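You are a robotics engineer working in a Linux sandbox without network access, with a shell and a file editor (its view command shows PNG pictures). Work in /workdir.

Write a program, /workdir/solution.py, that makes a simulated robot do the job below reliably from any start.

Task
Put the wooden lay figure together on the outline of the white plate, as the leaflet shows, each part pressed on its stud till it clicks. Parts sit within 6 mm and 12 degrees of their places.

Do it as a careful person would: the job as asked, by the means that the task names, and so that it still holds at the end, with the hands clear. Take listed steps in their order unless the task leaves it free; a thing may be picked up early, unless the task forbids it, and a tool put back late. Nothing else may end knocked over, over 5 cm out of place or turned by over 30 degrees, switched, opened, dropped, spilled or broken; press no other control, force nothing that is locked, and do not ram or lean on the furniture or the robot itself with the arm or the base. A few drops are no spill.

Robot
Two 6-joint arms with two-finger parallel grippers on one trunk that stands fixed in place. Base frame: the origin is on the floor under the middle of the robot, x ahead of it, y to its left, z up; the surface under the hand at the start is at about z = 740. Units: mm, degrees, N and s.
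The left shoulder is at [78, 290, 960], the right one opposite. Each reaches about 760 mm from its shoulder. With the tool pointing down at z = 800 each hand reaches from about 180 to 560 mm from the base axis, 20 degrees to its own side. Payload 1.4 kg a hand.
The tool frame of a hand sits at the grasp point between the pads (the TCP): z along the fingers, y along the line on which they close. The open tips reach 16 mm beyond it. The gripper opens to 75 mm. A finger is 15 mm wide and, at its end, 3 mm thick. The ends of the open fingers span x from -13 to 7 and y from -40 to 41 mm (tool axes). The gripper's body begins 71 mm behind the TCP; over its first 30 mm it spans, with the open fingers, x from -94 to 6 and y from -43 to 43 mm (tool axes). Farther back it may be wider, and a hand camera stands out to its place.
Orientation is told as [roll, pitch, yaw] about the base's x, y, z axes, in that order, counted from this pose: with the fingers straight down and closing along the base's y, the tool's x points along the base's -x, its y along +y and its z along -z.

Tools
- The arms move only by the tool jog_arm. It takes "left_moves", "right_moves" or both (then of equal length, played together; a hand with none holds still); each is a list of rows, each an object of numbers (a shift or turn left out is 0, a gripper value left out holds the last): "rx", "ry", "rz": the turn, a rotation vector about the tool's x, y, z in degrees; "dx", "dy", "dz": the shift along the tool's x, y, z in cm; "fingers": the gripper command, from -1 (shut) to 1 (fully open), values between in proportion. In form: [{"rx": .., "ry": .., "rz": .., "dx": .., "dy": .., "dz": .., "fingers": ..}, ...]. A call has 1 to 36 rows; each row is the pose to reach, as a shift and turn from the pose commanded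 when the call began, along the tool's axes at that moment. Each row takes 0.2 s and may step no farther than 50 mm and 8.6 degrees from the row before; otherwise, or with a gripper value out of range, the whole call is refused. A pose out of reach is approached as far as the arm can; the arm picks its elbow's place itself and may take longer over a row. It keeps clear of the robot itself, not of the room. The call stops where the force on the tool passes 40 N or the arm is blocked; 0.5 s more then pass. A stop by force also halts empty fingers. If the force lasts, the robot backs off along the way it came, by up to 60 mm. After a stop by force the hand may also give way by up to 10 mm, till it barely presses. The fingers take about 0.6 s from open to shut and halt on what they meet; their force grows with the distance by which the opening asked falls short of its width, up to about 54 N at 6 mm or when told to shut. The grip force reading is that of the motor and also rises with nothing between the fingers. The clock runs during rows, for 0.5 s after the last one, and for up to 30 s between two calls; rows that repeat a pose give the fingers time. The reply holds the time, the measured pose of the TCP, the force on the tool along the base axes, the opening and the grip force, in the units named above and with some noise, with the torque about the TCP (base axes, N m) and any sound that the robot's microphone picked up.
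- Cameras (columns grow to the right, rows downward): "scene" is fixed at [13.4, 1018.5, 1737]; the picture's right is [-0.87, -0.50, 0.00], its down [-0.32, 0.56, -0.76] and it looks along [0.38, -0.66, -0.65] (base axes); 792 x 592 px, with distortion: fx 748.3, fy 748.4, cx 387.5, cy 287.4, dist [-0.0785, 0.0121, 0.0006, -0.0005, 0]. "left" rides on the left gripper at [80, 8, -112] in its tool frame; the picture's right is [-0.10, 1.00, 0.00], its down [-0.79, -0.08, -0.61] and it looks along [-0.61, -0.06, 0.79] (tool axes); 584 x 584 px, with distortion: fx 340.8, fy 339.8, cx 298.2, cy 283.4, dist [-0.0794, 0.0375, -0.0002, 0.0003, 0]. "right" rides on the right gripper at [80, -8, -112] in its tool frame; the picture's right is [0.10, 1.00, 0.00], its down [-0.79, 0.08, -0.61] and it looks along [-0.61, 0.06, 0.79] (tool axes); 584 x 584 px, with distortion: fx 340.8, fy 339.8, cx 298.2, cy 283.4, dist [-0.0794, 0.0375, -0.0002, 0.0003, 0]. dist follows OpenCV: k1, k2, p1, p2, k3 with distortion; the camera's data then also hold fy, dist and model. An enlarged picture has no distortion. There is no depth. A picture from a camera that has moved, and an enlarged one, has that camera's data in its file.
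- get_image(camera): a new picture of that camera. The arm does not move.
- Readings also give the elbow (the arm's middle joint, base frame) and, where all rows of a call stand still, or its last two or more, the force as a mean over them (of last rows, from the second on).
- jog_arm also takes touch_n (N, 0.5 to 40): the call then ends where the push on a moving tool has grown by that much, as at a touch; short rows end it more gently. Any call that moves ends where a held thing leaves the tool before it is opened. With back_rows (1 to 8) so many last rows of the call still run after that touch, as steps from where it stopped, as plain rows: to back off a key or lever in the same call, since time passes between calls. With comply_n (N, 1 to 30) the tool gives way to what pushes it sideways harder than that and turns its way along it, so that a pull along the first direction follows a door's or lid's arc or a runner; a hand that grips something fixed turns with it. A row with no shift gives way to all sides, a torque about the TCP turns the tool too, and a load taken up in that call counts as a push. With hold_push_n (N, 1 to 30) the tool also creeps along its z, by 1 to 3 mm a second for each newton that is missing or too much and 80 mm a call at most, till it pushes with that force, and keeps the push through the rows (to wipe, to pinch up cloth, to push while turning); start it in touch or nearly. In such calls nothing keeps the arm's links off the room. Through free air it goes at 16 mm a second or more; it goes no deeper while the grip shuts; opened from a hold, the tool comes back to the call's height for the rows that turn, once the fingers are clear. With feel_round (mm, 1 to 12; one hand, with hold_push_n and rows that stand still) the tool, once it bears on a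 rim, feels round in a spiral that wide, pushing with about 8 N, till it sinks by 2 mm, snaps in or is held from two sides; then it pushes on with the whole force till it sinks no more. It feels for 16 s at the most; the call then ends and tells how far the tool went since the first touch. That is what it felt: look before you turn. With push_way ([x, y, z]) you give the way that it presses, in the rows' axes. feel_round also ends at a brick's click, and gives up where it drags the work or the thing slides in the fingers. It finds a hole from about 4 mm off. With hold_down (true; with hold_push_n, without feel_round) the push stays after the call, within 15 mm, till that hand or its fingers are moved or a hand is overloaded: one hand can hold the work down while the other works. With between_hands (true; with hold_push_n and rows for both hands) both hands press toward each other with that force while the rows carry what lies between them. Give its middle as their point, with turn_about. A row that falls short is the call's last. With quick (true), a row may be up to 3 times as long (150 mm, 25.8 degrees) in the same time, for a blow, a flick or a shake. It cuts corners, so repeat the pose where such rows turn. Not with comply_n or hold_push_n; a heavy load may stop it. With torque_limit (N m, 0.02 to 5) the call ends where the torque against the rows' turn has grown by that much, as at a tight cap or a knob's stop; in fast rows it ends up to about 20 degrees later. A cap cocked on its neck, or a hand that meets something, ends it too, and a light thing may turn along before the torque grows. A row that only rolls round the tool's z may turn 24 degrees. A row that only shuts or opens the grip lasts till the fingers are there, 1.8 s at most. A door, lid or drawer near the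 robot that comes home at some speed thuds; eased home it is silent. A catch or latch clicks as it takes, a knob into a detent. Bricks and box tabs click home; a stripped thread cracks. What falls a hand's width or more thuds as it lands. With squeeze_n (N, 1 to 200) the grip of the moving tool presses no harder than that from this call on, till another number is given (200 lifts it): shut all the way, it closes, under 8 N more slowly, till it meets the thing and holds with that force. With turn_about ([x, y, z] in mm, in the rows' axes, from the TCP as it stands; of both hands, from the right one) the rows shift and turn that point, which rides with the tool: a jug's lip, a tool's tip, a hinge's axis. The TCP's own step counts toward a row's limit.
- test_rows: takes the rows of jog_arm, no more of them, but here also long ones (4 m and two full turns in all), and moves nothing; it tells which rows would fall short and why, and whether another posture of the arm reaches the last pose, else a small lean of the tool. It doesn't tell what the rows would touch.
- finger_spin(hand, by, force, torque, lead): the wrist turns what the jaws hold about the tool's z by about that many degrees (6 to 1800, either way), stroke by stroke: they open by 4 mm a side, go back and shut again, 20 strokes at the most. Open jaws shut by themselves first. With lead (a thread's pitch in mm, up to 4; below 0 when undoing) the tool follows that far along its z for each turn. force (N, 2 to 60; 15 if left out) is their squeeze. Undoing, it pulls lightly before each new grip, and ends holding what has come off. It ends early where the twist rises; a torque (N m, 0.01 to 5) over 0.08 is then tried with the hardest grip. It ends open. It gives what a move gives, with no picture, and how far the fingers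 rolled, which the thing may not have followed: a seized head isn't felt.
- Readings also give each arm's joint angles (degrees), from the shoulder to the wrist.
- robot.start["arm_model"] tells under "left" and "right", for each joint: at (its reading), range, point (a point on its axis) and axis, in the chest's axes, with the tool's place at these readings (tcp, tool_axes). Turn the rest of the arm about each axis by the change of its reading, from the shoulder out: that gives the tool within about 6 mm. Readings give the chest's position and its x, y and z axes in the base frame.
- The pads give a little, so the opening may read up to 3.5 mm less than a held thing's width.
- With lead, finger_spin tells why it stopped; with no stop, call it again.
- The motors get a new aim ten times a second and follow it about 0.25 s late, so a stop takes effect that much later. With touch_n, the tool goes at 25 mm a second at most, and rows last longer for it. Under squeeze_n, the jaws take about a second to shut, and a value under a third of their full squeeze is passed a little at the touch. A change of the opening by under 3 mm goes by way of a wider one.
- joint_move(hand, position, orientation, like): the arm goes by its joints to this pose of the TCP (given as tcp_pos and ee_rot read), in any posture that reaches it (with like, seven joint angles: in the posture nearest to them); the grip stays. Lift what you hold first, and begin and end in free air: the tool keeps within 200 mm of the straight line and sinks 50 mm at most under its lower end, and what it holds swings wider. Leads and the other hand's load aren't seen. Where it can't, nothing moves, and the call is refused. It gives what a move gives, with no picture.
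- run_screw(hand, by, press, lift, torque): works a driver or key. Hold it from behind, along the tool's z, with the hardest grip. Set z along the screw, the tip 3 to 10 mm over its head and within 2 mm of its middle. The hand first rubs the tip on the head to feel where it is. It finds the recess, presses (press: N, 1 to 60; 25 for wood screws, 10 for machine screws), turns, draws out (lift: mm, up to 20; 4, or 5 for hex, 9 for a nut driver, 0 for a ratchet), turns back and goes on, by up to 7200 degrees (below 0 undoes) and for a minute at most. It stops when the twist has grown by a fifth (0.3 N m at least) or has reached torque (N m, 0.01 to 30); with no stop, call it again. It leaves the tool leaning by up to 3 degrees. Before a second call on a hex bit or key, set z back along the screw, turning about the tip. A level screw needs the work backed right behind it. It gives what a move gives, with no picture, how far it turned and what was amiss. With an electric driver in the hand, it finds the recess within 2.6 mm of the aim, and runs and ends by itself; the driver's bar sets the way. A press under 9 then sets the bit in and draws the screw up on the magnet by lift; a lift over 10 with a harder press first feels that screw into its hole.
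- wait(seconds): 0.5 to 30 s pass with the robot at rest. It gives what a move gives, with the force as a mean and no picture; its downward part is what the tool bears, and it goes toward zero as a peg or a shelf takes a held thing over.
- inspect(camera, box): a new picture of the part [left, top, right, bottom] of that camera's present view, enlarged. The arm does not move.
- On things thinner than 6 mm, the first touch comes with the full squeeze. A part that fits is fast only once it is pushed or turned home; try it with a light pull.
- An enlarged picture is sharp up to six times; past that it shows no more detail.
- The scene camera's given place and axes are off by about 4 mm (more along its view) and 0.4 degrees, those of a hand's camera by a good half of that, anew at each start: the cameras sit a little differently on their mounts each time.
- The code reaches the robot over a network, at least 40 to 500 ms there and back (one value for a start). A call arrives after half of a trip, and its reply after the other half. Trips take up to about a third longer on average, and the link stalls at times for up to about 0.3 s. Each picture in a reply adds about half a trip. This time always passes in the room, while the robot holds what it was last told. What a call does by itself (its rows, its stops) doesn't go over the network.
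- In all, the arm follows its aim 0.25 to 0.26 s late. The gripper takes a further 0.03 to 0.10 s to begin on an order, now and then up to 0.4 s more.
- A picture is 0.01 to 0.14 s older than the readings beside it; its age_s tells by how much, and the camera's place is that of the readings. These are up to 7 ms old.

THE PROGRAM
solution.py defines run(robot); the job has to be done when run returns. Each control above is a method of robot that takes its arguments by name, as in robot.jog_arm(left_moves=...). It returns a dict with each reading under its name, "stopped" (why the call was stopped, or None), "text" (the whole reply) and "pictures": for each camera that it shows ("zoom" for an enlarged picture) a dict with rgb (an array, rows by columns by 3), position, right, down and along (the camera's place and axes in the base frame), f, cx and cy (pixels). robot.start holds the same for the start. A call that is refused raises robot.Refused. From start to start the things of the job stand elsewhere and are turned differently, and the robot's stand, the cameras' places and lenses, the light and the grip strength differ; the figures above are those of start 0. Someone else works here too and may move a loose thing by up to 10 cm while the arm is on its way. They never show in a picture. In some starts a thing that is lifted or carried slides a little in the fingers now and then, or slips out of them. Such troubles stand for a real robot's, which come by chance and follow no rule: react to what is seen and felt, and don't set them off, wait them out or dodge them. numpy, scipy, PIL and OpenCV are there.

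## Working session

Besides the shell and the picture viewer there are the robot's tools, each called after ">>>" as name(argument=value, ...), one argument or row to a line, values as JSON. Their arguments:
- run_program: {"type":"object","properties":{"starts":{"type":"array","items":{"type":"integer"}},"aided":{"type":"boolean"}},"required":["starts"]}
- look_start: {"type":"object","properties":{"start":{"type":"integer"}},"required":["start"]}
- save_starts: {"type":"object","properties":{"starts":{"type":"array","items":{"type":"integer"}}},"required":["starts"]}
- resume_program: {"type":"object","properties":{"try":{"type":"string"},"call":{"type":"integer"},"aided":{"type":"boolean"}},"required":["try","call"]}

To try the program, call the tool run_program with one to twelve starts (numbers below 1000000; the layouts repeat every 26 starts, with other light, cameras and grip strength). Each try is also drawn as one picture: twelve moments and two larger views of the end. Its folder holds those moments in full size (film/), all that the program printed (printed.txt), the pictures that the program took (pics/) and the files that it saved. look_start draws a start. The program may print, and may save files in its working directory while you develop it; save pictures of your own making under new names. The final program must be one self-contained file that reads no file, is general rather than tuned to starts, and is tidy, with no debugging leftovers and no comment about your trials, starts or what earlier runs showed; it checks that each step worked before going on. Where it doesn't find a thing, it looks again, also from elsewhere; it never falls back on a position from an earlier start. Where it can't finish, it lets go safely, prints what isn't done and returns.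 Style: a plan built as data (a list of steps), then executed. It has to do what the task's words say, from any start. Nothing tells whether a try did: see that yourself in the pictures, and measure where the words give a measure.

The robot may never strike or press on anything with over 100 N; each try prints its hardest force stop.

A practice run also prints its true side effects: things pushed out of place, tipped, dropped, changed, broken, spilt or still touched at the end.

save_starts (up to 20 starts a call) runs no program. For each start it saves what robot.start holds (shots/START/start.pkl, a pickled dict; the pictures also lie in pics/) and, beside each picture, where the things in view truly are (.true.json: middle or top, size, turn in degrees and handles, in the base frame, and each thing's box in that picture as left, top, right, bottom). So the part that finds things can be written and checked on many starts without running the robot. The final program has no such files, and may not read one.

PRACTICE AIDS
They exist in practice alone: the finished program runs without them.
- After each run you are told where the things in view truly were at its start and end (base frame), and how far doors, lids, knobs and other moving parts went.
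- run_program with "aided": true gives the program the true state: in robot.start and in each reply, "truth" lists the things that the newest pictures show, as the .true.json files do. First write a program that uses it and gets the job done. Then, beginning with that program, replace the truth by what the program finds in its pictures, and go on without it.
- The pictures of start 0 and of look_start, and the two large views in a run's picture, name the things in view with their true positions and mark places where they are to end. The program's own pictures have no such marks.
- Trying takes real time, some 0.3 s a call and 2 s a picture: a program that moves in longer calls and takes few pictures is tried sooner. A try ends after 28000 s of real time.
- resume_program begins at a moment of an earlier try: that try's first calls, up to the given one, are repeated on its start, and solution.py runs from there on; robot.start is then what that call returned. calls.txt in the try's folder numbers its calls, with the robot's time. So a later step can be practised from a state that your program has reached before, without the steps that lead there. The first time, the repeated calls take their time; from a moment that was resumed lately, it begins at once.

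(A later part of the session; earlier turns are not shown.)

```bash
cd /workdir; cat dev/drive.py dev/brief.py dev/load.py dev/m.py; cat src/j_hands.py
```

```text
from aid import *
import aid, traceback, functools, sys, resource
CLOCK=[time.time()]; JOB=[None]; PIC=[0]
def log(*a): print('[%d %4.0f]'%(JOB[0].robot.n if JOB[0] else 0,time.time()-CLOCK[0]),*a,flush=True)
def wrap(cls,name,after=None,before=None):
    f=getattr(cls,name)
    @functools.wraps(f)
    def g(s,*a,**k):
        if before: before(s,*a,**k)
        r=f(s,*a,**k)
        if after: after(s,r,*a,**k)
        return r
    setattr(cls,name,g)
def keep(view,items,name):
    PIC[0]+=1; os.makedirs('dbg',exist_ok=True); cv2.imwrite('dbg/%04d_%s.jpg'%(JOB[0].robot.n,name.replace(' ','_')),overlay(view,items),[1,88])
    nm=lambda sh:getattr(sh,'name','plate' if sh is PLATE else 'gripper')
    with open('fits.pkl','ab') as f: pickle.dump(dict(n=JOB[0].robot.n,tag=name,f=view.f,centre=view.centre,cam=view.T,width=JOB[0].busy and JOB[0].busy.width,blind=[(nm(a),b) for a,b in view.blind],
        group=[(nm(a),b) for a,b in items[0][0]],T=items[0][1],others=[(nm(a),b) for a,b in (items[0][2] if len(items[0])>2 else [])],png=cv2.imencode('.jpg',view.rgb[:,:,::-1],[1,97])[1]),f)
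LAST={}
wrap(View,'fit',lambda s,r,*a,**k:LAST.setdefault('fits',[]).append(r))
def best():
    f=max(LAST.pop('fits',[Fit(I4,0,0,0)]),key=lambda f:f.share); return '%.2f/%.0f'%(f.share,f.seen)
def clear(*a,**k): LAST.pop('fits',None)
def b_sight(s,arm,view,*a,**k): clear(); LAST['rel']=inv(s.plate)@arm.tool
def a_sight(s,r,arm,view,*a,**k):
    log('   sight',arm.hand[0],r,best(),twist_between(LAST['rel'],inv(s.plate)@arm.tool))
    if not r or k.get('bare_first'): keep(view,[([(PLATE,I4)]+[(PARTS[n],T) for n,T in s.placed.items()],s.plate)],'sight')
wrap(World,'sight_plate',a_sight,b_sight)
def a_refit(s,r,view,name,T,*a):
    log('   refit',name,best(),None if r is None else twist_between(T,r)); keep(view,[([(PARTS[name],I4)],T if r is None else r)],'refit_'+name)
wrap(World,'refit',a_refit,clear)
def b_load(s,*a,**k): clear(); LAST['G']=s.load.tool
def a_load(s,r,arm,view,*a):
    log('   load',r,best(),twist_between(I4,LAST['G']@inv(s.load.tool))); b=view.blind.pop(); keep(view,[([(s.load.part,I4)],view.T@b[1])],'load_'+s.load.part.name); view.blind.append(b)
wrap(World,'refit_load',a_load,b_load)
def b_pl(s,view,name): clear(); LAST['P']=s.placed[name]
def a_pl(s,r,view,name):
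    d=twist_between(LAST['P'],s.placed[name])[2:5]; log('   placed',name,r,best(),d,'off',np.array(s.off_outline(name)))
    if not r or abs(d).max()>1.2: keep(view,[([(PARTS[name],I4)],s.plate@s.placed[name],s.things(name))],'placed_'+name)
wrap(Job,'refit_placed',a_pl,b_pl)
def a_study(s,r,spot,names):
    o=sorted(r,key=lambda k:-r[k].score); log('   study',spot.round(),[(k,round(float(r[k].share),2),round(float(r[k].score),2),int(tilt(r[k].T))) for k in o[:2]])
wrap(World,'study',a_study)
def a_plan(s,r,name,later=None):
    arm,g,o,lim=r; T=s.loose[name]; tip=apply(g.T,[1.2,0,16])
    log(' plan',name,arm.hand,'at',T[:3,3].round(),'tilt %.0f'%tilt(T),'tip',tip,'lean %.0f'%np.degrees(np.arcsin(-g.T[2,0])),'w %.1f open %.1f cost %.1f'%(g.width,o,g.cost),'slack %.0f'%arm.slack(T@g.T),'direct' if lim else 'staged')
wrap(Job,'pick_plan',a_plan)
wrap(Job,'put_down_plan',lambda s,r,*a,**k:log('   spot cost %.1f'%r[0],None if r[1] is None else r[1][:3,3].round()))
wrap(Job,'seating',lambda s,r,name:log('   seating',np.array(r)))
wrap(Job,'insert',lambda s,r,name,*a:log(' inserted',name,name in s.placed,'open',s.open_joints(),'of',len(s.placed)),lambda s,name,*a:log(' insert',name,s.busy.hand,'slack %.0f'%s.busy.slack(s.plate@s.seat_of(name)@s.load.tool)))
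RNG=np.random.default_rng()
def b_press(s,name,force): STYLE[0]=int(RNG.integers(2)) if LAST.get('style') is None else LAST['style']; LAST['press']=[]; LAST['s0']=len(s.sounds); LAST['new']=not s.clicked(name)
def a_press(s,r,name,force): log(' pressed',name,s.busy.hand,'style',STYLE[0],'new' if LAST['new'] else 'again','limit',force,'heard','+'.join(s.sounds[LAST['s0']:]) or '-','open',s.open_joints(),'steps',LAST.pop('press'))
wrap(Job,'press',a_press,b_press)
def b_nudge(s,by,**k): LAST['z0']=s.read[2,3]; LAST['f0']=s.force[2]
wrap(Arm,'nudge',lambda s,r,by,**k:'press' in LAST and LAST['press'].append(('%.1f '%LAST['f0'] if not LAST['press'] else '')+'%.1f/%.1f/%.1f'%(-by[2],LAST['z0']-s.read[2,3],s.force[2])),b_nudge)
wrap(World,'search',None,lambda s,name,near:log(' SEARCH',name,near.round()))
wrap(Arm,'grip',lambda s,r,o,**k:log('   grip %.1f -> %.1f'%(o,s.width),s.force))
def a_seat(s,r,arm,n):
    mouth=EYE_BOTTOM*Z*bool(PARTS[n].parent); S=s.plate@s.seat_of(n); T=s.load.at(arm)
    log('     EYE',apply(T,mouth)-apply(S,mouth),'turn',twist_between(S,T)[:3]@S[:3,:3],'F',arm.force,r)
wrap(Job,'look_at_seat',a_seat)
wrap(Job,'hand_over',lambda s,r,g:log(' handed over'),lambda s,g:log(' HANDOVER',s.load.part.name))
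wrap(Job,'slide',lambda s,r,n:r and log(' SLID',n,LAST['from'].round(),'to',apply(s.loose[n],PARTS[n].middle).round(),'tilt %.0f'%tilt(s.loose[n])),lambda s,n:LAST.update({'from':apply(s.loose[n],PARTS[n].middle)}))
wrap(Job,'unload',None,lambda s:log(' UNLOAD'))
wrap(Job,'turn_joint',lambda s,r,n,a:log(' turned',n,s.off_outline(n),'heading off %.1f'%wrapped(heading(s.placed[n])-heading(PARTS[n].seat))),lambda s,n,a:log(' TURN JOINT',n,'by %.1f'%a,s.off_outline(n),'heading off %.1f'%wrapped(heading(s.placed[n])-heading(PARTS[n].seat))))
wrap(Job,'measure_figure',lambda s,r:log(' figure: unseen',r,'off',np.array([s.off_outline(n)[0] for n in s.placed])))
NOTES=[]
def note(s,e): log('SETBACK',e); NOTES.append('%d %s'%(s.robot.n,e))
Job.note=note
wrap(Arm,'find_fingers',lambda s,r:log('   fingers',r,best(),(s.mount@inv(s.camera))[:3,3]),clear)
class Late(Exception): pass
def late(*a,**k):
    if time.time()-CLOCK[0]>LAST['cap']: raise Late()
wrap(World,'travel',None,late)
def twist_test(s,joint,angle):
    if not LAST.get(joint): LAST[joint]=1; s.turn_joint(joint,angle); s.fasten(joint)
    s.straighten()
Job.twist_test=twist_test
def checkpoint(job,i):
    robot=job.robot; job.robot=None
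    for a in job.arms: a.robot=None; a.reply=None
    os.makedirs('ck',exist_ok=True)
    st=dict(vars(job)); st['belief']=vars(job.belief); st['bench']=job.bench and vars(job.bench); st['busy']=job.busy and job.arms.index(job.busy)
    st['arms']=[{k:v for k,v in vars(a).items() if k not in('belief','sounds')} for a in job.arms]; st['load']=None
    pickle.dump((st,i,robot.n),open('ck/%02d_%04d.pkl'%(i,robot.n),'wb'))
    job.robot=robot
    for a in job.arms: a.robot=robot
def restore(robot,path):
    st,i,n=pickle.load(open(path,'rb')); job=Job.__new__(Job); vars(job).update(st); job.robot=robot; robot.n=n
    job.belief=Belief(); vars(job.belief).update(st['belief'])
    job.bench=Bench.__new__(Bench); vars(job.bench).update(st['bench']); job.arms=[]
    r=robot.wait(seconds=.5)
    for d in st['arms']:
        a=Arm.__new__(Arm); vars(a).update(d); a.robot,a.belief,a.sounds=robot,job.belief,job.sounds; a.take(r); job.arms.append(a)
    job.busy=None if st['busy'] is None else job.arms[st['busy']]; job.load=st['load'] and (PARTS[st['load'][0]],st['load'][1])
    return job,i
def drive(robot,resume=None,stop=None,plan=None,style=None,cap=75):
    robot=Spy(robot); CLOCK[0]=time.time(); out=open('log.txt','w'); real=sys.stdout; sys.stdout=out; notes=NOTES; notes.clear(); LAST['cap']=60*cap; LAST['style']=style
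    job,first=restore(robot,resume) if resume else (Job(robot),0); JOB[0]=job
    try:
        for i,(step,*args) in list(enumerate(plan or PLAN))[first:stop]:
            if i: checkpoint(job,i)
            log('STEP',i,step,args)
            if job.attempt(step,*args): notes.append('GAVE UP'); break
    except Late: notes.append('LATE')
    except Exception: traceback.print_exc(file=out); notes.append(traceback.format_exc()[-300:])
    out.flush(); sys.stdout=real
    off=np.array([job.off_outline(n) for n in job.placed] or [[0,0]]).max(0)
    print('step %d placed %d open %d snaps %d pops %d off %.1f mm %.1f deg calls %d real %.0f cpu %.0f mem %d'%(i,len(job.placed),job.open_joints(),job.sounds.count('snap'),job.sounds.count('pop'),*off,robot.n,time.time()-CLOCK[0],time.process_time(),resource.getrusage(0).ru_maxrss//1024),*notes[:8],sep=' | ')
    return job
import sys,re
# compact story of a log
for path in sys.argv[1:]:
    out=[]; print('==',path)
    for l in open(path+'/log.txt'):
        l=l.rstrip().replace('wooden ','').replace('pale ','p.').replace('dark ','d.').replace('upper arm','uarm')
        m=re.match(r"\[(\d+) +(\d+)\] (.*)",l); n=m and m.group(1); t=m.group(3).strip() if m else l.strip()
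        if t.startswith('STEP'): out.append('|%s %s'%(n,re.sub(r"STEP \d+ |assemble |[\[\]']","",t).strip()+':'))
        elif t.startswith('!!'):
            c=re.match(r"!! call (\d+)",t).group(1); w=re.findall(r'snap|pop|thud|left the tool|\d+ N|out of reach|blocked',t); out.append('S' if w==['snap'] else '<%s@%s>'%('+'.join(w),c))
        elif t.startswith('inserted'): out.append('i' if 'True' in t else 'INSFAIL@'+n)
        elif t.startswith('pressed'): out.append('p'+t[t.find('style')+6]+('' if ' new ' in t else '('+re.sub(r' (left|right) style.*','',t[8:])+')'))
        elif t.startswith('plan'): out.append(('R' if ' right at' in t else 'L')+('*' if 'staged' in t else ''))
        elif re.match('SETBACK|SLID|SEARCH|HANDOVER|UNLOAD|TURN|Traceback',t): out.append('{%s %s}'%(n,t[:52]))
    print(' '.join(out))
import glob,os
os.environ.setdefault('OMP_NUM_THREADS','1'); os.environ.setdefault('OPENBLAS_NUM_THREADS','1')
for _f in sorted(glob.glob('/workdir/src/*.py')): exec(compile(open(_f).read(),_f,'exec'))
import pickle,time
def overlay(view,items,scale=1.0,crop=None):
    im=cv2.resize(view.rgb[:,:,::-1],None,fx=scale,fy=scale,interpolation=cv2.INTER_CUBIC if scale>1 else cv2.INTER_AREA)
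    for group,T,*o in items:
        c=view.outline(group,T,o[0] if o else ())
        for u,k in zip((view.project(apply(T,c.points))+.5)*scale-.5,c.kinds):
            cv2.circle(im,(int(u[0]*16),int(u[1]*16)),10,[(0,255,0),(255,0,0),(0,0,255),(255,0,255)][int(k)],-1,cv2.LINE_AA,4)
    return im
def montage(ims,cols,path,size=None):
    size=size or ims[0].shape[1::-1]
    ims=[cv2.resize(i,size,interpolation=cv2.INTER_AREA) for i in ims]
    while len(ims)%cols: ims.append(np.zeros_like(ims[0]))
    cv2.imwrite(path,np.vstack([np.hstack(ims[i:i+cols]) for i in range(0,len(ims),cols)]))
I4=np.eye(4)
import sys,cv2,glob,numpy as np
# montage of overlays: run cols size patterns...
run,cols,size=sys.argv[1],int(sys.argv[2]),int(sys.argv[3]); ims=[]
for p in sys.argv[4:]:
    for f in sorted(glob.glob('/workdir/runs/%s/dbg/%s*'%(run,p))):
        im=cv2.resize(cv2.imread(f),(size,size),interpolation=cv2.INTER_AREA); cv2.putText(im,f.split('/')[-1][:-4],(4,16),0,.5,(255,255,255),2); cv2.putText(im,f.split('/')[-1][:-4],(4,16),0,.5,(0,0,0),1); ims.append(im)
while len(ims)%cols: ims.append(np.zeros_like(ims[0]))
cv2.imwrite('/workdir/tmp/m.png',np.vstack([np.hstack(ims[i:i+cols]) for i in range(0,len(ims),cols)]))


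# ------------------------------------------------------------------------------------------ handling the parts


class Hands(World):
    """Takes parts up, passes them from hand to hand and puts them down."""

    def __init__(self, robot):
        super().__init__(robot)
        self.misses = []  # names and tool poses, in the part's frame, of grasps that came to nothing

    def seat_of(self, name):
        """The part's place in the plate's frame: its eye on the stud as that stands, its far end on the outline."""
        part = PARTS[name]
        if part.parent not in self.placed:
            return part.seat
        eye = apply(self.placed[part.parent] @ inv(PARTS[part.parent].seat), part.seat[:3, 3])
        way = apply(part.seat, part.length * X) - eye
        return level_pose(*eye[:2], 0, np.degrees(np.arctan2(way[1], way[0])))

    def seat_costs(self, name, grasps, later=None):
        """For each arm, the cost of seating the part with each grasp; later is the plate's pose by then."""
        plate, relief = self.plate, None
        if later is not None:
            before = list(PARTS.values())[:list(PARTS).index(name)]
            plate, relief = later, relief_of(self.bench, later, [(part, later @ part.seat) for part in before])
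        relief = relief or self.relief(name)
        return [grasps.rate_seat(arm, plate @ self.seat_of(name), relief)[0] for arm in self.arms]

    def grasp_costs(self, name, grasps, T):
        """For each arm, the cost of each grasp on the part as it lies, and the opening to come with."""
        relief = self.relief(name)
        costs, openings = np.swapaxes([grasps.rate(arm, T, relief) for arm in self.arms], 0, 1)
        shy = sum(12 * (np.abs(grasps.T - G)[:, :3].max(1) < [.4, .4, .4, 6]).all(1) for n, G in self.misses if n == name)
        return costs + grasps.cost + shy, openings

    def put_down_plan(self, name, first, later=None, strays=()):
        """The best spot to put a part on with one of the first grasps, with a view to seating it from there."""
        part, relief = PARTS[name], self.relief(name)
        grasps = grasps_of(part)
        second = shortlist(self.arms, grasps, [grasps.cost + c for c in self.seat_costs(name, grasps, later)])
        poses, costs = free_spots(part, self.bench, self.plate, self.things(name), later)
        for stray in strays:
            costs = costs + 50 * (norm(apply(poses, part.middle) - stray, axis=1) < part.radius + 50)
        plan = best_spot((poses, costs), relief, first, second)
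        if plan[1] is None:
            cost, *rest = best_spot((poses, costs + np.abs(poses[:, 1, 3]) / 40), relief, first, None)
            plan = cost + 100, *rest
        return plan

    def pick_plan(self, name, later=None):
        """The arm, the grasp and the opening to take a part up with, and whether to seat it with that grasp."""
        part, T = PARTS[name], self.loose[name]
        upright, grasps = tilt(T) < OVERTURNED, grasps_for(part, T)
        costs, openings = self.grasp_costs(name, grasps, T)
        if not np.isfinite(costs).any():
            raise Setback(f"there is no way to grasp the {name}")
        onward = np.full(costs.shape, np.inf)
        if not upright:
            untried = costs.copy()
            for _ in range(8):
                a, k = np.unravel_index(untried.argmin(), costs.shape)
                if untried[a, k] + 4 < (costs + onward).min():
                    onward[a, k] = min(meeting(part, self.arms[a], grasps.T[k], grasps.width[k], self.arms[1 - a])[0], 50)
                untried[a, (np.abs(grasps.T - grasps.T[k])[:, :3].max(1) < [.3, .3, .3, 14]).all(1)] = np.inf
        elif later is None:
            onward[:] = self.seat_costs(name, grasps)
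        a, k = np.unravel_index((costs + onward).argmin(), costs.shape)
        direct = costs[a, k] + onward[a, k]
        if upright and direct > REGRASP_COST + 4:
            cost, _, chosen = self.put_down_plan(name, shortlist(self.arms, grasps, costs), later)
            if cost + REGRASP_COST < direct:
                a = self.arms.index(chosen[0])
                k = np.argsort(costs[a])[chosen[1]]
                return self.arms[a], grasps[k], openings[a, k], False
            if not np.isfinite(direct):
                raise Setback(f"there is nowhere to put the {name}")
        return self.arms[a], grasps[k], openings[a, k], upright

    def slide(self, name):
        """Slides a part that is awkward to grasp to a better place, and tells whether it did."""
        part, T = PARTS[name], self.loose[name]
        now = self.grasp_costs(name, grasps_for(part, T), T)[0].min()
        if now < AWKWARD:
            return False
        around, relief = self.relief(name), self.relief()
        plans = [(cost, *pusher(arm, part, T, way, around, relief), arm, way)
                 for cost, way in slides_for(part, T, self.arms, self.bench, self.plate, around)[:8] for arm in self.arms]
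        cost, effort, tool, arm, way = min(plans, key=lambda plan: plan[0] + plan[1] / 2)
        if cost + effort / 2 >= now:
            return False
        self.travel(arm, shifted(tool, 30 * Z), 0)
        seen = self.refit(arm.look_at(apply(T, part.corners), 40), name, T, 15)
        tool = tool if seen is None else shifted(tool, apply(seen, part.middle) - apply(T, part.middle))
        for height in (16, 12, 0):
            arm.line(shifted(tool, height * Z), pace=6)
        for share in (.5, 1):
            arm.line(shifted(tool, share * way), pace=4)
        arm.nudge(40 * Z - 8 * unit(way), pace=10)
        self.misses = [miss for miss in self.misses if miss[0] != name]
        self.search(name, apply(T, part.middle) + way)
        return True

    def close_on(self, arm, name, T, grasp, opening):
        """Comes down on a part that has just been seen at the pose T and shuts the fingers on it."""
        target, up = T @ grasp.T, T[:3, 2] if tilt(T) < OVERTURNED else Z
        arm.line(shifted(target, 24 * up), shifted(target, 20 * up), pace=8)
        arm.settle(shifted(target, 20 * up), np.clip((opening - grasp.width) / 8, .7, 1.6), FINGER_TIP * Z, 3)
        for _ in range(2):
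            miss = apply(target, FINGER_TIP * Z) - apply(arm.tool, FINGER_TIP * Z)
            if norm(miss) < 1.5 or not arm.nudge(miss * (1 if norm(miss) > 10 else .7), pace=6):
                break
        short = (arm.tool[:3, 3] - target[:3, 3]) @ up
        if short < 3.5:
            arm.grip(0)
            if max(grasp.width - 7, 1.5) < arm.width < grasp.width + 5:
                return
            arm.grip(opening)
        self.misses.append((name, grasp.T))
        arm.nudge(35 * up)
        raise Setback(f"the grasp on the {name} missed")

    def pick(self, name, later=None):
        """Takes a part up, the right way up, and tells whether the grasp was chosen for seating it."""
        part = PARTS[name]
        for _ in range(6):
            if name not in self.loose:
                self.search(name, self.plate[:3, 3])
            if self.slide(name):
                continue
            arm, grasp, opening, direct = self.pick_plan(name, later)
            T = self.loose[name]
            self.travel(arm, shifted(T @ grasp.T, 36 * (T[:3, 2] if tilt(T) < OVERTURNED else Z)), opening)
            seen = self.refit(arm.look_at(apply(T, part.corners), 30), name, T, 10)
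            if seen is None:
                self.search(name, apply(T, part.middle))
                if gap(self.loose[name], T)[0] < 10:
                    self.misses.append((name, grasp.T))
                continue
            self.loose[name] = seen
            if gap(seen @ grasp.T, T @ grasp.T)[0] < 7 and gap(seen, T)[1] < 8:
                break
        else:
            raise Setback(f"the {name} doesn't show clearly")
        self.close_on(arm, name, seen, grasp, opening)
        tool = inv(self.loose.pop(name)) @ arm.tool
        aside = (apply(grasp.T, FINGER_TIP * Z) - apply(tool, FINGER_TIP * Z)) @ tool[:3, 1]  # the fingers centre the part
        self.load = Load(part, shifted(tool, aside * tool[:3, 1]), arm.width, grasp.seat_cost)
        arm.nudge(32 * Z, pace=12)
        if not self.look_at_load(arm)[1]:
            self.misses.append((name, grasp.T))
            arm.nudge(-30 * Z, pace=12)
            self.let_go(arm, opening, seen)
            raise Setback(f"the {name} doesn't show in the hand")
        if tilt(seen) >= OVERTURNED:
            self.hand_over(arm)
        return direct

    def look_at_load(self, arm, also=(), margin=30):
        """Makes sure that the load is still there; gives a view of it and of further points, and whether it shows."""
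        part = self.load.part
        if arm.width < max(self.load.width - 6, 1.5):
            self.load = None
            self.search(part.name, np.array([*arm.tool[:2, 3], BOARD_TOP]))
            raise Setback(f"the {part.name} slipped out of the fingers")
        view = arm.look_at(np.vstack([apply(self.load.at(arm), part.corners), *also]), margin)
        return view, self.refit_load(arm, view)

    def carry(self, arm, T, height):
        """Brings the load over the pose T and gives a view from there."""
        try:
            self.travel(arm, shifted(T @ self.load.tool, height * Z))
        finally:
            view, _ = self.look_at_load(arm, [apply(T, self.load.part.corners)] * bool(height), 50)
        return view

    def hand_over(self, giver):
        """Passes the load to the other hand, which takes it from its upper side."""
        part, taker = self.load.part, self.arms[giver is self.arms[0]]
        cost, T, grasp = meeting(part, giver, self.load.tool, giver.width + 2, taker)
        if not np.isfinite(cost):
            raise Setback(f"the {part.name} can't be passed to the other hand")
        self.carry(giver, T, 0)
        T, empty = self.load.at(giver), taker
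        opening, self.busy = grasp.width + 2 * GAPS[1], taker
        try:
            self.travel(taker, apart(taker, T @ grasp.T), opening)
            for back, reach in ((45, 70), (26, 30)):
                taker.line(T @ grasp.T @ pose(p=-back * Z), pace=20)
                view = taker.look_at(apply(T, part.corners), 40)
                fit = view.search([(part, HERE)], T, (3, 3, 3, 8, 8, 8), reach, .6,
                                  others=[(gripper_shape(round(giver.width)), T @ self.load.tool)])
                T = fit.T if fit.share > .4 else T
            if fit.share <= .4:
                raise Setback(f"the {part.name} doesn't show to the other hand")
            for back in (24, 0):
                taker.line(T @ grasp.T @ pose(p=-back * Z), pace=6)
                taker.nudge(.7 * (apply(T @ grasp.T, (FINGER_TIP - back) * Z) - apply(taker.tool, FINGER_TIP * Z)))
            taker.grip(0)
            if not max(grasp.width - 7, 1.5) < taker.width < grasp.width + 5:
                raise Setback(f"the other hand missed the {part.name}")
            self.load, empty = Load(part, inv(T) @ taker.tool, taker.width, grasp.seat_cost), giver
        finally:
            empty.grip(empty.width + 2 * GAPS[1])
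            empty.line(empty.tool @ pose(p=-45 * Z), apart(empty, empty.tool), pace=15)
            self.park(empty)
            self.busy = taker if empty is giver else giver
        self.look_at_load(taker)

    def let_go(self, arm, opening, T):
        """Opens, backs off and notes that the part lies about at T."""
        self.loose[self.load.part.name], self.load = T, None
        arm.grip(opening)
        arm.nudge(38 * Z, pace=12)

    def put_down(self, later=None):
        """Lays the load flat on a free spot from which it can be taken up for seating."""
        arm, part, strays = self.busy, self.load.part, []
        for _ in range(3):
            held = Grasps.held(self.load, (0, 1.5, 3))
            _, spot, chosen = self.put_down_plan(part.name, [(arm, held, held.cost)], later, strays)
            if spot is None:
                return self.unload()
            outline = apply(spot, part.corners)[:, :2]
            found = [s for s in self.spots_in(self.carry(arm, spot, 32)) if norm(outline - s[:2], axis=1).min() < 20]
            if not found:
                break
            strays += found
        target = shifted(spot @ self.load.tool, held.cost[chosen[1]] * Z)
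        arm.line(shifted(target, 10 * Z), shifted(target, -1.5 * Z), pace=8)
        T = self.load.at(arm)
        self.let_go(arm, chosen[2], level_pose(*T[:2, 3], spot[2, 3], heading(T)))
        seen = self.refit(arm.look_at(apply(spot, part.corners), 30), part.name, self.loose[part.name], 8)
        if seen is None:
            self.search(part.name, apply(spot, part.middle))
        else:
            self.loose[part.name] = seen

    def unload(self):
        """Lays the load down in whatever attitude it has with the fingers pointing down."""
        arm, part = self.busy, self.load.part
        spots, costs = free_spots(part, self.bench, self.plate, self.things())
        points = np.vstack([gripper_points(FULL_OPENING), apply(inv(self.load.tool), part.corners)])
        tools = spots @ pose(DOWN, [*part.middle[:2], points[:, 2].max() + 2])
        costs = 3 * costs + reach_cost(arm.slack(tools) - 10) + norm(tools[:, :2, 3] - WORK_POINT[:2], axis=1) / 100
        tool = tools[(costs + np.minimum(reach_cost(arm.slack(tools @ pose(turn(180 * Z)))), 6)).argmin()]  # either way round
        self.travel(arm, shifted(tool, 30 * Z))
        arm.line(tool, pace=8)
        self.let_go(arm, self.load.width + 2 * GAPS[2], self.load.at(arm))
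        self.search(part.name, tool[:3, 3])
```

```bash
cd /workdir; python dev/brief.py runs/027_start{0,1,2,3,4}
```

```text
== runs/027_start0
|0 look_round: |64 clear_the_way: R* L* L* L* L* <left the tool@129> {129 SEARCH p.thigh [414. 304. 749.]} {133 SETBACK the p.thigh slipped out of the fingers} L* |147 pull_plate: |161 pelvis: R* L i S p1 |215 waist: R* L S i |255 chest: L* L i <snap+pop@297> p0 <snap+pop@305> p0(waist) S p0(chest) |318 neck: L i S p0 |346 head: L i S p1 |375 d.thigh: R* L i S p0 |418 p.thigh: L i S p1 |448 d.shin: R i S p0 |483 p.shin: L i S p1 |515 d.foot: R i S p1 |544 p.foot: L* R {561 SEARCH p.foot [ 372. -171.  758.]} R i S p0 |593 d.uarm: L i S p1 |622 p.uarm: L i S p1 |655 d.forearm: R* L i S p0 |704 p.forearm: L i S p1 |733 d.hand: R* L i S p0 |785 p.hand: L i S p1 |812 red bag: R i S p1 |841 straighten: |849 twist_test waist, 2.5: {849 TURN JOINT waist by 2.5 [0.3 1.3] heading off 1.3} <pop+pop@855> <snap+pop+pop@856> S <pop@859> p1(waist) S p0(chest) p1(waist) p0(chest) S p0(neck) S p0(pelvis) {920 TURN JOINT pelvis by -1.3 [0.4 0.4] heading off 0.4} <pop+pop+pop@931> S <pop@933> S p0(pelvis) S p1(waist) p0(chest) p1(pelvis) p1(waist) p0(chest) p1(neck) p1(head) p1(pelvis) <pop@1036> p0(waist) S p0(chest) p1(waist) p1(chest) p1(neck) p0(head) p1(pelvis) S p0(d.thigh) {1118 TURN JOINT waist by 3.4 [1.3 2.6] heading off -2.6} <pop@1125> <pop@1126> <pop@1128> S p0(waist) <snap+pop@1147> p1(chest) S p0(waist) p0(chest) p1(waist) S p0(neck) {1193 TURN JOINT pelvis by 1.0 [0.4 0.1] heading off -0.1} <pop@1204> S {1217 TURN JOINT p.uarm by -2.0 [1.8 2.3] heading off 2.3} <pop@1224> p1(p.uarm) p1(waist) S p0(chest) {1267 TURN JOINT neck by 10.0 [3.  8.9] heading off -8.9} <pop+pop@1273> <pop+pop@1274> p0(neck) S p1(waist) <snap+pop@1303> p1(chest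) <snap+pop@1312> p0(waist) S p0(chest) p0(neck) p1(waist) p1(pelvis) <snap+pop@1357> p0(head) p0(waist) S p0(chest) p1(waist) p0(neck) p0(chest) p0(pelvis) p1(d.thigh) p0(p.thigh) p0(d.shin) p1(p.shin) p0(d.foot) p0(p.foot) p1(d.uarm) S p0(p.uarm) {1511 TURN JOINT p.uarm by -14.8 [11.5  2.3] heading off 2} <pop@1517> <pop@1518> p0(p.uarm) S p0(waist) S p1(chest) {1558 TURN JOINT waist by -20.7 [0.9 0.3] heading off 0.3} <pop@1565> <pop+pop@1569> <snap+pop@1570> S p1(waist) p1(chest) p0(waist) p1(chest) S p0(neck) S p0(pelvis) {1642 TURN JOINT d.thigh by 16.0 [15.  12.8] heading off -} <out of reach+pop+pop+pop@1649> <pop@1650> <out of reach@1651> <out of reach@1652> <out of reach@1655> {1657 SETBACK the figure doesn't stay on its outline} S p1(waist) p1(chest) p0(waist) p0(chest) p1(neck) S p1(pelvis) p1(head) <pop@1736> p0(waist) S p1(chest) <pop@1755> p0(waist) S p0(chest) p0(waist) p0(neck) p0(pelvis) p1(head) p0(chest) p1(d.thigh) S p0(p.thigh) p0(d.shin) p1(p.shin) p1(d.foot) p1(p.foot) p0(d.uarm) p0(p.uarm) p0(d.forearm) p0(p.forearm) p0(d.hand) p1(p.hand) p1(red bag) <pop@1991> p0(waist) S p0(chest) <pop@2009> p0(waist) S p0(chest) p1(waist) p0(neck) p1(pelvis) {2053 SETBACK a joint that popped open doesn't click again} <pop@2061> p0(waist) S p0(chest) <pop@2078> p0(waist) S p1(chest) p1(waist) p1(neck) p1(pelvis) p0(head) p0(chest) p0(d.thigh) p0(p.thigh) p0(d.shin) p1(p.shin) p1(d.foot) p0(p.foot) p1(d.uarm) p0(p.uarm) p0(d.forearm) p0(p.forearm) p0(d.hand) p1(p.hand) p1(red bag) <pop@2309> p0(waist) S p1(chest) <pop@2328> p0(waist) S p1(chest) <pop@2348> p0(waist) S p1(chest) p1(neck) <pop@2377> p0(waist) S p0(chest) p1(pelvis) p1(head) p1(waist) p0(chest) p0(neck) {2449 SETBACK a joint that popped open doesn't click again} <pop@2454> p0(waist) S p1(chest) p1(waist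) <pop@2483> p1(chest) S p0(waist) p1(neck) p0(pelvis) p0(head) p1(chest) <pop@2540> p0(waist) S p1(chest) <pop@2559> p0(waist) S p1(chest) p1(waist) p1(neck) p0(pelvis) p1(head) <pop@2620> p1(chest) <snap+pop@2626> p0(waist) S p1(chest) <pop@2642> p0(waist) S p0(chest) p0(neck) <pop@2674> p0(waist) S p0(chest) p1(pelvis) p0(head) p1(waist) p1(d.thigh) p0(p.thigh) p0(d.shin) p1(p.shin) p1(d.foot) p1(p.foot) p1(d.uarm) p0(p.uarm) {2811 SETBACK a joint that popped open doesn't click again} p0(waist) p1(chest) p1(waist) p0(chest) <pop@2864> p1(neck) p1(waist) S p1(chest) <pop@2889> p0(waist) S p1(chest) <pop@2907> p0(waist) S p1(chest) p1(pelvis) p0(head) p1(waist) <pop@2958> p1(neck) p1(waist) S p1(chest) <pop@2984> p0(waist) S p0(chest) p1(waist) p0(pelvis) p0(head) p0(neck) p0(chest) p0(d.thigh) p0(p.thigh) p0(d.shin) p0(p.shin) p0(d.foot) p1(p.foot) p1(d.uarm) p1(p.uarm) p0(d.forearm) p1(p.forearm)
== runs/027_start1
|0 look_round: |66 clear_the_way: R* R* R* |107 pull_plate: |120 pelvis: R i S p1 |147 waist: R i S p0 |178 chest: L* R i <snap+pop@228> p1 S p1(waist) |242 neck: L* L i S p1 |284 head: L* L i S p1 |323 d.thigh: R i S p1 |351 p.thigh: L i S p0 |389 d.shin: R i S p0 |420 p.shin: R* {427 HANDOVER p.shin} R i S p1 |481 d.foot: R {488 UNLOAD} {492 SEARCH d.foot [410. -45. 776.]} R {498 SEARCH d.foot [414. -55. 766.]} R i S p1 |533 p.foot: R* {542 HANDOVER p.foot} R i S p1 |594 d.uarm: R* L i S p0 |642 p.uarm: L i S p1 |671 d.forearm: R i S p1 |706 p.forearm: L i S p1 |739 d.hand: R* {747 HANDOVER d.hand} R i S p0 |798 p.hand: R i S p0 |829 red bag: R* R i S p1 |874 straighten: |882 twist_test waist, 2.5: {882 TURN JOINT waist by 2.5 [0.6 1.5] heading off 1.5} <pop@890> S p1(waist) {912 TURN JOINT waist by -2.4 [0.8 3.9] heading off 3.9} <pop@919> S p1(waist) |941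 twist_test d.shin, -5: {941 TURN JOINT d.shin by -5.0 [0.2 0.2] heading off -0.2} <pop@948> p1(d.shin) p1(waist) p0(chest) p1(d.shin) <pop@999> p0(waist) S p1(chest) <pop@1020> p0(waist) S p1(chest) p1(neck) <pop@1049> p0(waist) S p0(chest) p0(pelvis) p0(head) p1(waist) p0(chest) p0(neck) p1(d.shin) S p0(d.thigh) {1143 TURN JOINT d.thigh by -2.2 [1.6 2.5] heading off 2.5} <pop@1150> p0(d.thigh) p0(waist) p1(chest) p0(d.thigh) p1(waist) p0(chest) p0(neck) S p0(pelvis) {1244 TURN JOINT pelvis by 1.0 [0.  1.9] heading off -1.9} <pop+pop+pop@1256> S p0(pelvis) S p1(waist) <snap+pop@1283> p0(chest) S p0(waist) {1300 TURN JOINT d.thigh by -1.5 [0.9 1.9] heading off 1.9} <pop@1308> p0(d.thigh) p1(waist) p0(chest) p0(d.thigh) p0(waist) p1(chest) p1(neck) S p0(pelvis) {1407 TURN JOINT pelvis by 1.1 [0.2 2.5] heading off -2.5} <pop+pop+pop@1420> S <pop@1423> p1(pelvis) S p1(waist) <snap+pop@1451> p1(chest) S p1(waist) p0(pelvis) p1(chest) p1(waist) p0(neck) p1(head) p1(pelvis) p1(d.thigh) S p0(p.thigh) {1549 TURN JOINT p.thigh by 4.8 [5.  3.8] heading off -3.8} <pop+pop@1555> S p1(p.thigh) S p0(waist) {1585 TURN JOINT pelvis by -1.9 [0.4 0. ] heading off -0.0} <pop+pop@1599> S p0(pelvis) S p1(waist) {1632 TURN JOINT pelvis by 8.9 [ 1.6 12. ] heading off -12} <pop@1642> S <pop+pop+pop@1649> S p1(pelvis) p0(waist) p1(chest) p1(pelvis) p0(waist) p1(chest) p0(neck) p1(head) p0(pelvis) p0(waist) p1(d.thigh) S p0(p.thigh) p0(d.shin) p0(p.shin) p0(d.foot) p1(p.foot) p1(d.uarm) p1(p.uarm) p1(d.forearm) p0(p.forearm) p1(d.hand) p1(p.hand) p0(red bag) p0(chest) p1(neck) p0(head) p0(pelvis) S p1(waist) {2011 TURN JOINT pelvis by 16.0 [ 7.2 21.5] heading off -2} <pop+pop@2020> <pop@2022> S {2027 SETBACK the figure doesn't stay on its outline} S p1(waist) <snap+pop@2039> p1(chest) S p0(waist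) {2057 TURN JOINT p.uarm by -6.4 [6.9 0.6] heading off -0.6} <pop+pop@2063> p1(p.uarm) S p1(waist) S p0(chest) {2103 TURN JOINT pelvis by 3.5 [0.4 4.9] heading off -4.9} <pop+pop+pop@2112> S <pop@2115> S p1(pelvis) S p0(waist) <snap+pop@2135> p1(chest) S p0(waist) {2153 TURN JOINT waist by 6.7 [2.5 2.9] heading off -2.9} <pop@2162> S p0(waist) |2183 push_plate_back: |2193 withdraw:
== runs/027_start2
|0 look_round: |65 clear_the_way: R* R* <left the tool@88> {88 SEARCH d.uarm [ 318. -161.  749.]} {92 SETBACK the d.uarm slipped out of the fingers} R* {94 SEARCH d.foot [352. -31. 756.]} L* R* L* |142 pull_plate: |153 pelvis: R i S p1 |181 waist: R* L i S p1 |228 chest: L* {238 SEARCH chest [315. 482. 749.]} <left the tool@239> {243 SETBACK the chest slipped out of the fingers} L {249 SEARCH chest [283. 554. 749.]} <left the tool@250> {254 SETBACK the chest slipped out of the fingers} L i <pop+snap@281> p1 S p1(waist) |298 neck: L i S p0 |330 head: L i S p1 |358 d.thigh: R i S p1 |387 p.thigh: L i S p1 |419 d.shin: R INSFAIL@486 R INSFAIL@561 R INSFAIL@620 R INSFAIL@679 R INSFAIL@741 R INSFAIL@799 R INSFAIL@860 R INSFAIL@938 {938 SETBACK the d.shin doesn't go on its stud} R INSFAIL@997 R i S p1 |1059 p.shin: R i S p0 |1087 d.foot: R {1096 UNLOAD} {1100 SEARCH d.foot [385.   1. 776.]} R i S p0 |1135 p.foot: L* R i S p0 |1180 d.uarm: L i S p1 |1210 p.uarm: L i S p0 |1240 d.forearm: R {1261 SEARCH d.forearm [535.  36. 766.]} i S p0 |1272 p.forearm: L S i |1297 d.hand: {1306 SEARCH d.hand [ 650. -328.  749.]} {1310 SLID d.hand [ 650. -293.  749.] to [ 632. -328.  749} {1318 SEARCH d.hand [ 562. -328.  749.]} {1322 SLID d.hand [ 632. -328.  749.] to [ 636. -328.  748} {1330 SEARCH d.hand [ 566. -328.  748.]} {1334 SLID d.hand [ 636. -328.  748.] to [ 635. -330.  748} {1342 SEARCH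 d.hand [ 565. -330.  748.]} {1346 SLID d.hand [ 635. -330.  748.] to [ 638. -331.  748} {1354 SEARCH d.hand [ 638. -296.  748.]} {1358 SLID d.hand [ 638. -331.  748.] to [ 644. -307.  747} {1366 SEARCH d.hand [ 644. -342.  747.]} {1370 SLID d.hand [ 644. -307.  747.] to [ 645. -337.  748} {1370 SETBACK the d.hand doesn't show clearly} {1378 SEARCH d.hand [ 575. -337.  748.]} {1416 SLID d.hand [ 645. -337.  748.] to [ 632. -334.  747} {1424 SEARCH d.hand [ 649. -304.  747.]} {1428 SLID d.hand [ 632. -334.  747.] to [ 638. -307.  747} {1436 SEARCH d.hand [ 608. -324.  747.]} {1440 SLID d.hand [ 638. -307.  747.] to [ 656. -313.  747} {1448 SEARCH d.hand [ 656. -348.  747.]} {1452 SLID d.hand [ 656. -313.  747.] to [ 665. -341.  747} {1460 SEARCH d.hand [ 647. -371.  747.]} {1464 SLID d.hand [ 665. -341.  747.] to [ 647. -363.  747} {1472 SEARCH d.hand [ 647. -398.  747.]} {1476 SLID d.hand [ 647. -363.  747.] to [ 647. -397.  748} {1476 SETBACK the d.hand doesn't show clearly} R* {1485 HANDOVER d.hand} L i S p1 |1533 p.hand: L i S p1 |1564 red bag: R* R i S p0 |1608 straighten: |1616 twist_test waist, 2.5: {1616 TURN JOINT waist by 2.5 [0.2 0.7] heading off 0.7} <pop@1623> S p1(waist) {1644 TURN JOINT waist by -2.5 [0.4 1.6] heading off 1.6} <pop+pop@1652> <snap+snap@1653> <pop@1654> S p1(waist) |1673 twist_test d.shin, -5: {1673 TURN JOINT d.shin by -5.0 [1.6 1.1] heading off 1.1} <pop+pop+pop@1679> S p1(d.shin) S p0(waist) <pop@1707> p1(chest) S p1(waist) p0(d.shin) p0(chest) p1(waist) p0(neck) p1(pelvis) p1(head) S p1(d.thigh) {1801 TURN JOINT p.thigh by -12.3 [12.3  9.9] heading off } <pop@1808> <pop@1812> <pop@1813> p1(p.thigh) S p0(waist) p1(chest) p0(p.thigh) p1(waist) p1(chest) p1(neck) S p1(pelvis) p0(head) p0(p.thigh) <pop@1939> p0(waist) p1(chest) S p1(waist) p0(chest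) p0(neck) p0(pelvis) p1(head) S p0(d.thigh) {2013 TURN JOINT pelvis by 8.2 [0.3 0.1] heading off 0.1} <pop+pop+pop@2019> S p0(pelvis) S p0(waist) S p0(chest) {2061 TURN JOINT waist by 12.7 [ 3.4 17.3] heading off -17} <pop@2069> S p1(waist) {2089 TURN JOINT p.thigh by -8.3 [8.4 6.6] heading off 6.6} <pop@2095> <pop@2096> <pop@2100> p1(p.thigh) S p1(waist) p1(chest) p0(p.thigh) S p1(waist) p1(chest) p0(neck) p1(pelvis) p1(head) p1(p.thigh) <pop@2222> p0(waist) p0(chest) <snap+pop@2238> p0(waist) S p1(chest) <pop@2252> p0(waist) S p0(chest) p1(neck) p1(waist) p1(pelvis) p0(head) <pop@2307> p0(chest) S p1(waist) p1(chest) <pop@2330> p0(waist) S p1(chest) <pop@2349> p0(waist) S p1(chest) p1(neck) p1(waist) p1(pelvis) p0(head) S p1(d.thigh) {2413 TURN JOINT pelvis by 6.6 [0.3 0.2] heading off -0.2} <pop@2420> p0(pelvis) S p1(waist) {2454 TURN JOINT d.thigh by 12.2 [ 7.8 12.6] heading off -} <pop+pop@2462> <pop@2463> p1(d.thigh) S p0(waist) p0(chest) p1(d.thigh) S p1(waist) p0(chest) p0(neck) p1(pelvis) p1(head) p0(d.thigh) p1(waist) S p1(p.thigh) {2603 TURN JOINT p.thigh by -14.6 [13.1 12.6] heading off } <pop+pop@2609> p1(p.thigh) S p1(waist) p0(chest) p0(p.thigh) p1(waist) p1(chest) p1(neck) S p0(pelvis) {2704 TURN JOINT pelvis by 8.6 [0.4 4. ] heading off -4.0} <pop+pop@2710> S {2716 SETBACK the figure doesn't stay on its outline} S p1(waist) {2730 TURN JOINT d.thigh by 10.5 [ 6.2 11.3] heading off -} <pop+pop@2736> p1(d.thigh) S p1(waist) p1(chest) p1(d.thigh) p0(waist) p1(chest) p0(neck) S p0(pelvis) {2833 TURN JOINT p.thigh by -13.7 [12.3 12.3] heading off } <pop@2840> <pop@2841> <pop@2845> S p1(p.thigh) S p0(waist) <pop@2873> p1(chest) S p0(waist) p0(p.thigh) p1(chest) p1(waist) p0(neck) p1(pelvis) p0(head)
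== runs/027_start3
|0 look_round: |78 clear_the_way: L* R* L* {108 SEARCH d.uarm [505. -59. 758.]} L* R* L* L* L* |181 pull_plate: |194 pelvis: R* L i S p1 |243 waist: R* L i S p0 |288 chest: L* L i <snap+pop@339> p1 S p0(waist) |353 neck: L* L i S p0 |396 head: L i S p1 |427 d.thigh: L i S p0 |462 p.thigh: L i S p0 |495 d.shin: R i S p1 |524 p.shin: R i S p0 |552 d.foot: R i S p0 |584 p.foot: L R i S p0 |631 d.uarm: L i S p0 |663 p.uarm: L i S p0 |690 d.forearm: R i S p0 |720 p.forearm: L i S p1 |748 d.hand: R* L <pop+40 N@771> {772 SETBACK the left arm was stopped on its way} <out of reach@773> <out of reach+40 N@774> {775 SETBACK the left arm was stopped on its way} <out of reach@776> <out of reach@777> {778 SETBACK the left arm was stopped on its way} L i S p1 S p1(waist) |826 p.hand: L i S p0 |858 red bag: R* R i S p0 |903 straighten: |911 twist_test waist, 2.5: {911 TURN JOINT waist by 2.5 [0.3 1.2] heading off 1.2} <pop@918> S p1(waist) {937 TURN JOINT waist by -1.8 [0.5 2.8] heading off 2.8} <pop@943> S p1(waist) |964 twist_test d.shin, -5: {964 TURN JOINT d.shin by -5.0 [0.9 0.1] heading off -0.1} <pop@969> <pop@970> <pop+pop@971> S p0(d.shin) S p1(waist) p0(chest) S p1(d.shin) p1(waist) <pop@1041> p1(chest) S p0(waist) p0(neck) p0(chest) p1(waist) p1(pelvis) p0(head) p1(d.shin) p0(d.thigh) p0(p.thigh) p1(p.shin) S p1(d.foot) {1169 TURN JOINT p.thigh by -7.8 [7.6 6. ] heading off 6.0} <pop@1176> <pop@1179> S p1(p.thigh) S p0(waist) {1207 TURN JOINT pelvis by 6.1 [0.2 0.2] heading off 0.2} <pop+pop+pop@1215> S <pop@1217> S p0(pelvis) S p0(waist) <snap+pop@1248> p0(chest) S p0(waist) {1265 TURN JOINT p.thigh by -7.9 [7.7 6.3] heading off 6.3} <pop+pop@1272> S p1(p.thigh) S p1(waist) {1303 TURN JOINT pelvis by 6.3 [0.3 0. ] heading off -0.0} <pop@1311> S <pop@1315>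 S <pop@1317> S <pop+pop@1322> S p1(pelvis) S p1(waist) {1350 TURN JOINT p.thigh by -8.0 [7.8 6.2] heading off 6.2} <pop+pop@1356> S p1(p.thigh) S p1(waist) {1387 TURN JOINT d.thigh by 9.6 [6.4 8.9] heading off -8.9} <pop@1394> p0(d.thigh) p0(waist) p1(chest) p1(d.thigh) S p1(waist) {1459 TURN JOINT pelvis by -3.5 [0.2 6.1] heading off 6.1} <pop+pop@1466> S p1(pelvis) S p1(waist) {1495 TURN JOINT d.thigh by 5.8 [2.4 5.8] heading off -5.8} <pop@1502> {1507 SETBACK the figure doesn't stay on its outline} p1(waist) p0(chest) p1(waist) p1(chest) p1(neck) S p1(pelvis) {1578 TURN JOINT pelvis by -5.8 [0.5 7.1] heading off 7.1} <pop@1586> <pop@1587> S p0(pelvis) <snap+pop@1607> p1(waist) S p0(chest) {1625 TURN JOINT d.thigh by 11.0 [ 7.6 10. ] heading off -} <pop@1632> <pop@1633> p1(d.thigh) <snap+snap@1653> p1(waist) {1662 TURN JOINT waist by -13.2 [ 7.  10.1] heading off 10} <pop+pop@1669> S p1(waist) p1(chest) p1(waist) p1(chest) S p0(neck) {1732 TURN JOINT p.thigh by -9.6 [9.5 7.5] heading off 7.5} <pop+pop@1739> p1(p.thigh) S p1(waist) p0(chest) p0(p.thigh) p1(waist) p0(chest) p1(neck) S p1(pelvis) {1839 TURN JOINT pelvis by 4.8 [0.3 0.1] heading off -0.1} <pop@1846> S <pop@1848> S {1861 TURN JOINT p.thigh by -6.6 [6.5 5.1] heading off 5.1} <pop@1867> <pop@1871> p1(p.thigh) S p0(waist) p1(chest) p0(p.thigh) p0(waist) p0(chest) p1(neck) S p0(pelvis) {1962 TURN JOINT pelvis by 4.8 [0.3 0.1] heading off -0.1} <pop@1972> S <pop@1976> <pop@1978> S p1(pelvis) S p0(waist) {2007 TURN JOINT d.thigh by 5.9 [2.5 5.8] heading off -5.8} <pop@2016> <pop@2019> {2024 SETBACK the figure doesn't stay on its outline} S p1(waist) p1(chest) p0(waist) p1(chest) p0(neck) S p0(pelvis) {2090 TURN JOINT pelvis by -6.6 [0.2 8.5] heading off 8.5} <pop+pop@2097> S p1(pelvis) S p0(waist) {2127 TURN JOINT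 waist by -8.6 [2.3 5.5] heading off 5.5} <pop@2133> <pop@2134> <pop@2136> S <snap+pop@2145> p0(waist) S p0(chest) <pop@2160> p0(waist) S p1(chest) <pop@2178> p0(waist) S p0(chest) S p1(neck) {2204 TURN JOINT d.thigh by 7.2 [3.8 6.9] heading off -6.9} <pop@2212> p0(d.thigh) S p1(waist) {2247 TURN JOINT pelvis by -4.8 [0.2 7.6] heading off 7.6} <pop@2254> <snap+pop@2255> <pop@2257> S p1(pelvis) <snap+pop@2279> p0(waist) S p0(chest) {2295 TURN JOINT d.thigh by 7.2 [3.8 7. ] heading off -7.0} <pop@2302> p1(d.thigh) p0(waist) p0(chest) p1(d.thigh) p1(waist) p0(chest) p0(neck) S p0(pelvis) {2399 TURN JOINT waist by -9.3 [4.6 3.5] heading off 3.5} <pop@2405> <pop@2408> S p1(waist) p1(chest) p1(waist) p0(chest) S p0(neck) {2468 TURN JOINT p.thigh by -8.5 [8.4 6.6] heading off 6.6} <pop@2474> <pop@2476> <pop@2478> p0(p.thigh) S p0(waist) p0(chest) p1(p.thigh) p1(waist) p1(chest) p0(neck) S p1(pelvis) p1(head) p0(p.thigh) p1(waist) S p1(d.thigh) {2624 TURN JOINT pelvis by 6.0 [0.2 0. ] heading off -0.0} <pop@2633> <pop@2634> S <pop@2637> S {2641 SETBACK the figure doesn't stay on its outline} S p1(waist) {2658 TURN JOINT p.thigh by -6.6 [6.4 4.9] heading off 4.9} <pop@2665> <pop@2666> p0(p.thigh) S p0(waist) p0(chest) p1(p.thigh) p0(waist) p0(chest) p0(neck)
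== runs/027_start4
|0 look_round: |65 clear_the_way: R* {68 SEARCH d.thigh [ 387. -263.  759.]} R* L* R* R* R* R* |156 pull_plate: |171 pelvis: R i S p1 |201 waist: R* R i S p0 |251 chest: L* L S i |300 neck: L i S p1 |333 head: L i S p0 |363 d.thigh: R i S p0 |403 p.thigh: L* R i S p0 |447 d.shin: R R i S p0 |499 p.shin: R i S p0 |531 d.foot: R i S p1 |578 p.foot: L* R i S p1 |619 d.uarm: L i S p1 |665 p.uarm: L i S p1 |700 d.forearm: R i S p1 |735 p.forearm: R i S p1 |762 d.hand: R i S p0 |799 p.hand: R i S p0 |831 red bag: R* {845 SEARCH red bag [ 376. -389.  757.]} R i S p0 |881 straighten: |889 twist_test waist, 2.5: {889 TURN JOINT waist by 2.5 [0.4 0.9] heading off 0.9} <pop@898> <pop@899> <snap+snap@900> <pop@902> S {916 TURN JOINT chest by -5.2 [1.  3.1] heading off 3.1} <pop@924> <snap+pop@925> S <pop@930> p1(chest) S p0(waist) {962 TURN JOINT neck by 9.8 [5.6 1.8] heading off -1.8} <pop+pop+pop@970> <pop@971> p0(neck) S p1(waist) <snap+pop+pop@1003> p0(chest) <snap+pop@1012> p0(waist) S p1(chest) p0(neck) <pop@1044> p0(waist) S p1(chest) <pop@1064> p0(waist) S p1(chest) p1(pelvis) p0(head) <pop@1111> p0(waist) S p0(chest) p0(neck) <pop@1142> p0(waist) S p1(chest) <pop@1159> p0(waist) S p1(chest) p1(waist) p1(pelvis) p1(head) p0(neck) p1(d.thigh) p1(p.thigh) p1(d.shin) p0(p.shin) p1(d.foot) p0(p.foot) <pop@1289> p1(d.uarm) S p0(waist) <pop@1305> p1(chest) S p1(waist) p0(chest) S p0(p.uarm) <pop@1343> p0(d.forearm) {1345 SETBACK a joint that popped open doesn't click again} S p0(waist) p0(chest) <pop@1373> p0(waist) S p1(chest) p1(waist) p1(neck) p0(chest) p1(pelvis) p0(head) p0(d.thigh) p1(p.thigh) p0(d.shin) p1(p.shin) p1(d.foot) p0(p.foot) p0(d.uarm) p1(p.uarm) <pop+pop@1545> p1(d.forearm) S p1(waist) S p0(chest) p1(waist) p1(chest) S p1(neck) p0(pelvis) S p0(head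) {1624 TURN JOINT d.uarm by -7.8 [6.8 5.1] heading off 5.1} <pop+pop@1634> p1(d.uarm) S p1(waist) S p1(chest) {1677 TURN JOINT p.uarm by 9.6 [3.5 6.5] heading off -6.5} <pop+pop@1685> p0(p.uarm) S p1(waist) S p0(chest) {1727 TURN JOINT p.uarm by -10.9 [6.9 0.1] heading off 0.1} <pop@1735> <pop@1736> p1(p.uarm) S p1(waist) S p0(chest) {1779 TURN JOINT p.uarm by 10.1 [5.5 7.8] heading off -7.8} <pop+pop@1788> p1(p.uarm) S p0(waist) <snap+pop@1821> p0(chest) S p1(waist) {1840 TURN JOINT waist by 2.4 [ 4.3 13.7] heading off -13.} <pop@1848> <pop@1849> S p1(waist) p0(chest) p1(waist) p1(chest) p0(neck) S p1(pelvis) {1928 TURN JOINT d.forearm by -14.5 [17.8  9.6] heading of} <pop+pop+pop+pop@1934> S p0(d.forearm) S p1(waist) <snap+pop@1966> p1(chest) S p0(waist) p0(d.forearm) p0(chest) <pop@2009> p0(waist) S p1(chest) p1(neck) <pop@2043> p0(waist) S p0(chest) p0(pelvis) p0(head) p1(waist) <pop@2099> p1(chest) S p1(waist) p1(neck) <pop@2137> p0(chest) S p1(waist) p1(waist) p1(chest) p0(pelvis) p0(head) p0(d.thigh) p1(p.thigh) p0(d.shin) p0(p.shin) p1(d.foot) p0(p.foot) <pop@2274> p0(d.uarm) p1(waist) <snap+pop@2294> p1(chest) S p0(waist) p0(neck) p1(chest) p1(waist) {2349 SETBACK a joint that popped open doesn't click again} <pop@2357> p0(waist) S p0(chest) p1(waist) <pop@2389> p1(chest) S p1(waist) p1(neck) p0(pelvis) p1(head) <pop@2450> p0(chest) S p1(waist) <pop@2469> p0(waist) S p0(chest) p1(waist) p0(neck) p0(pelvis) p0(head) p1(chest) p1(d.thigh) p1(p.thigh) p1(d.shin) p0(p.shin) p1(d.foot) p1(p.foot) <pop@2622> p1(d.uarm) p1(waist) <snap+pop@2641> p1(chest) S p1(waist) <pop@2661> p1(chest) S p1(waist) p1(neck) p1(pelvis) p1(head) <pop@2720> p1(chest) S p0(waist) p0(p.uarm) p0(d.forearm) {2757 SETBACK a joint that popped open doesn't click again} p1(waist) <pop@2781> p0(chest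) S p1(waist) <pop@2800> p0(chest) S p1(waist) p1(neck) p0(pelvis) p1(head) p0(chest) <pop@2874> p0(waist) S p1(chest)
```

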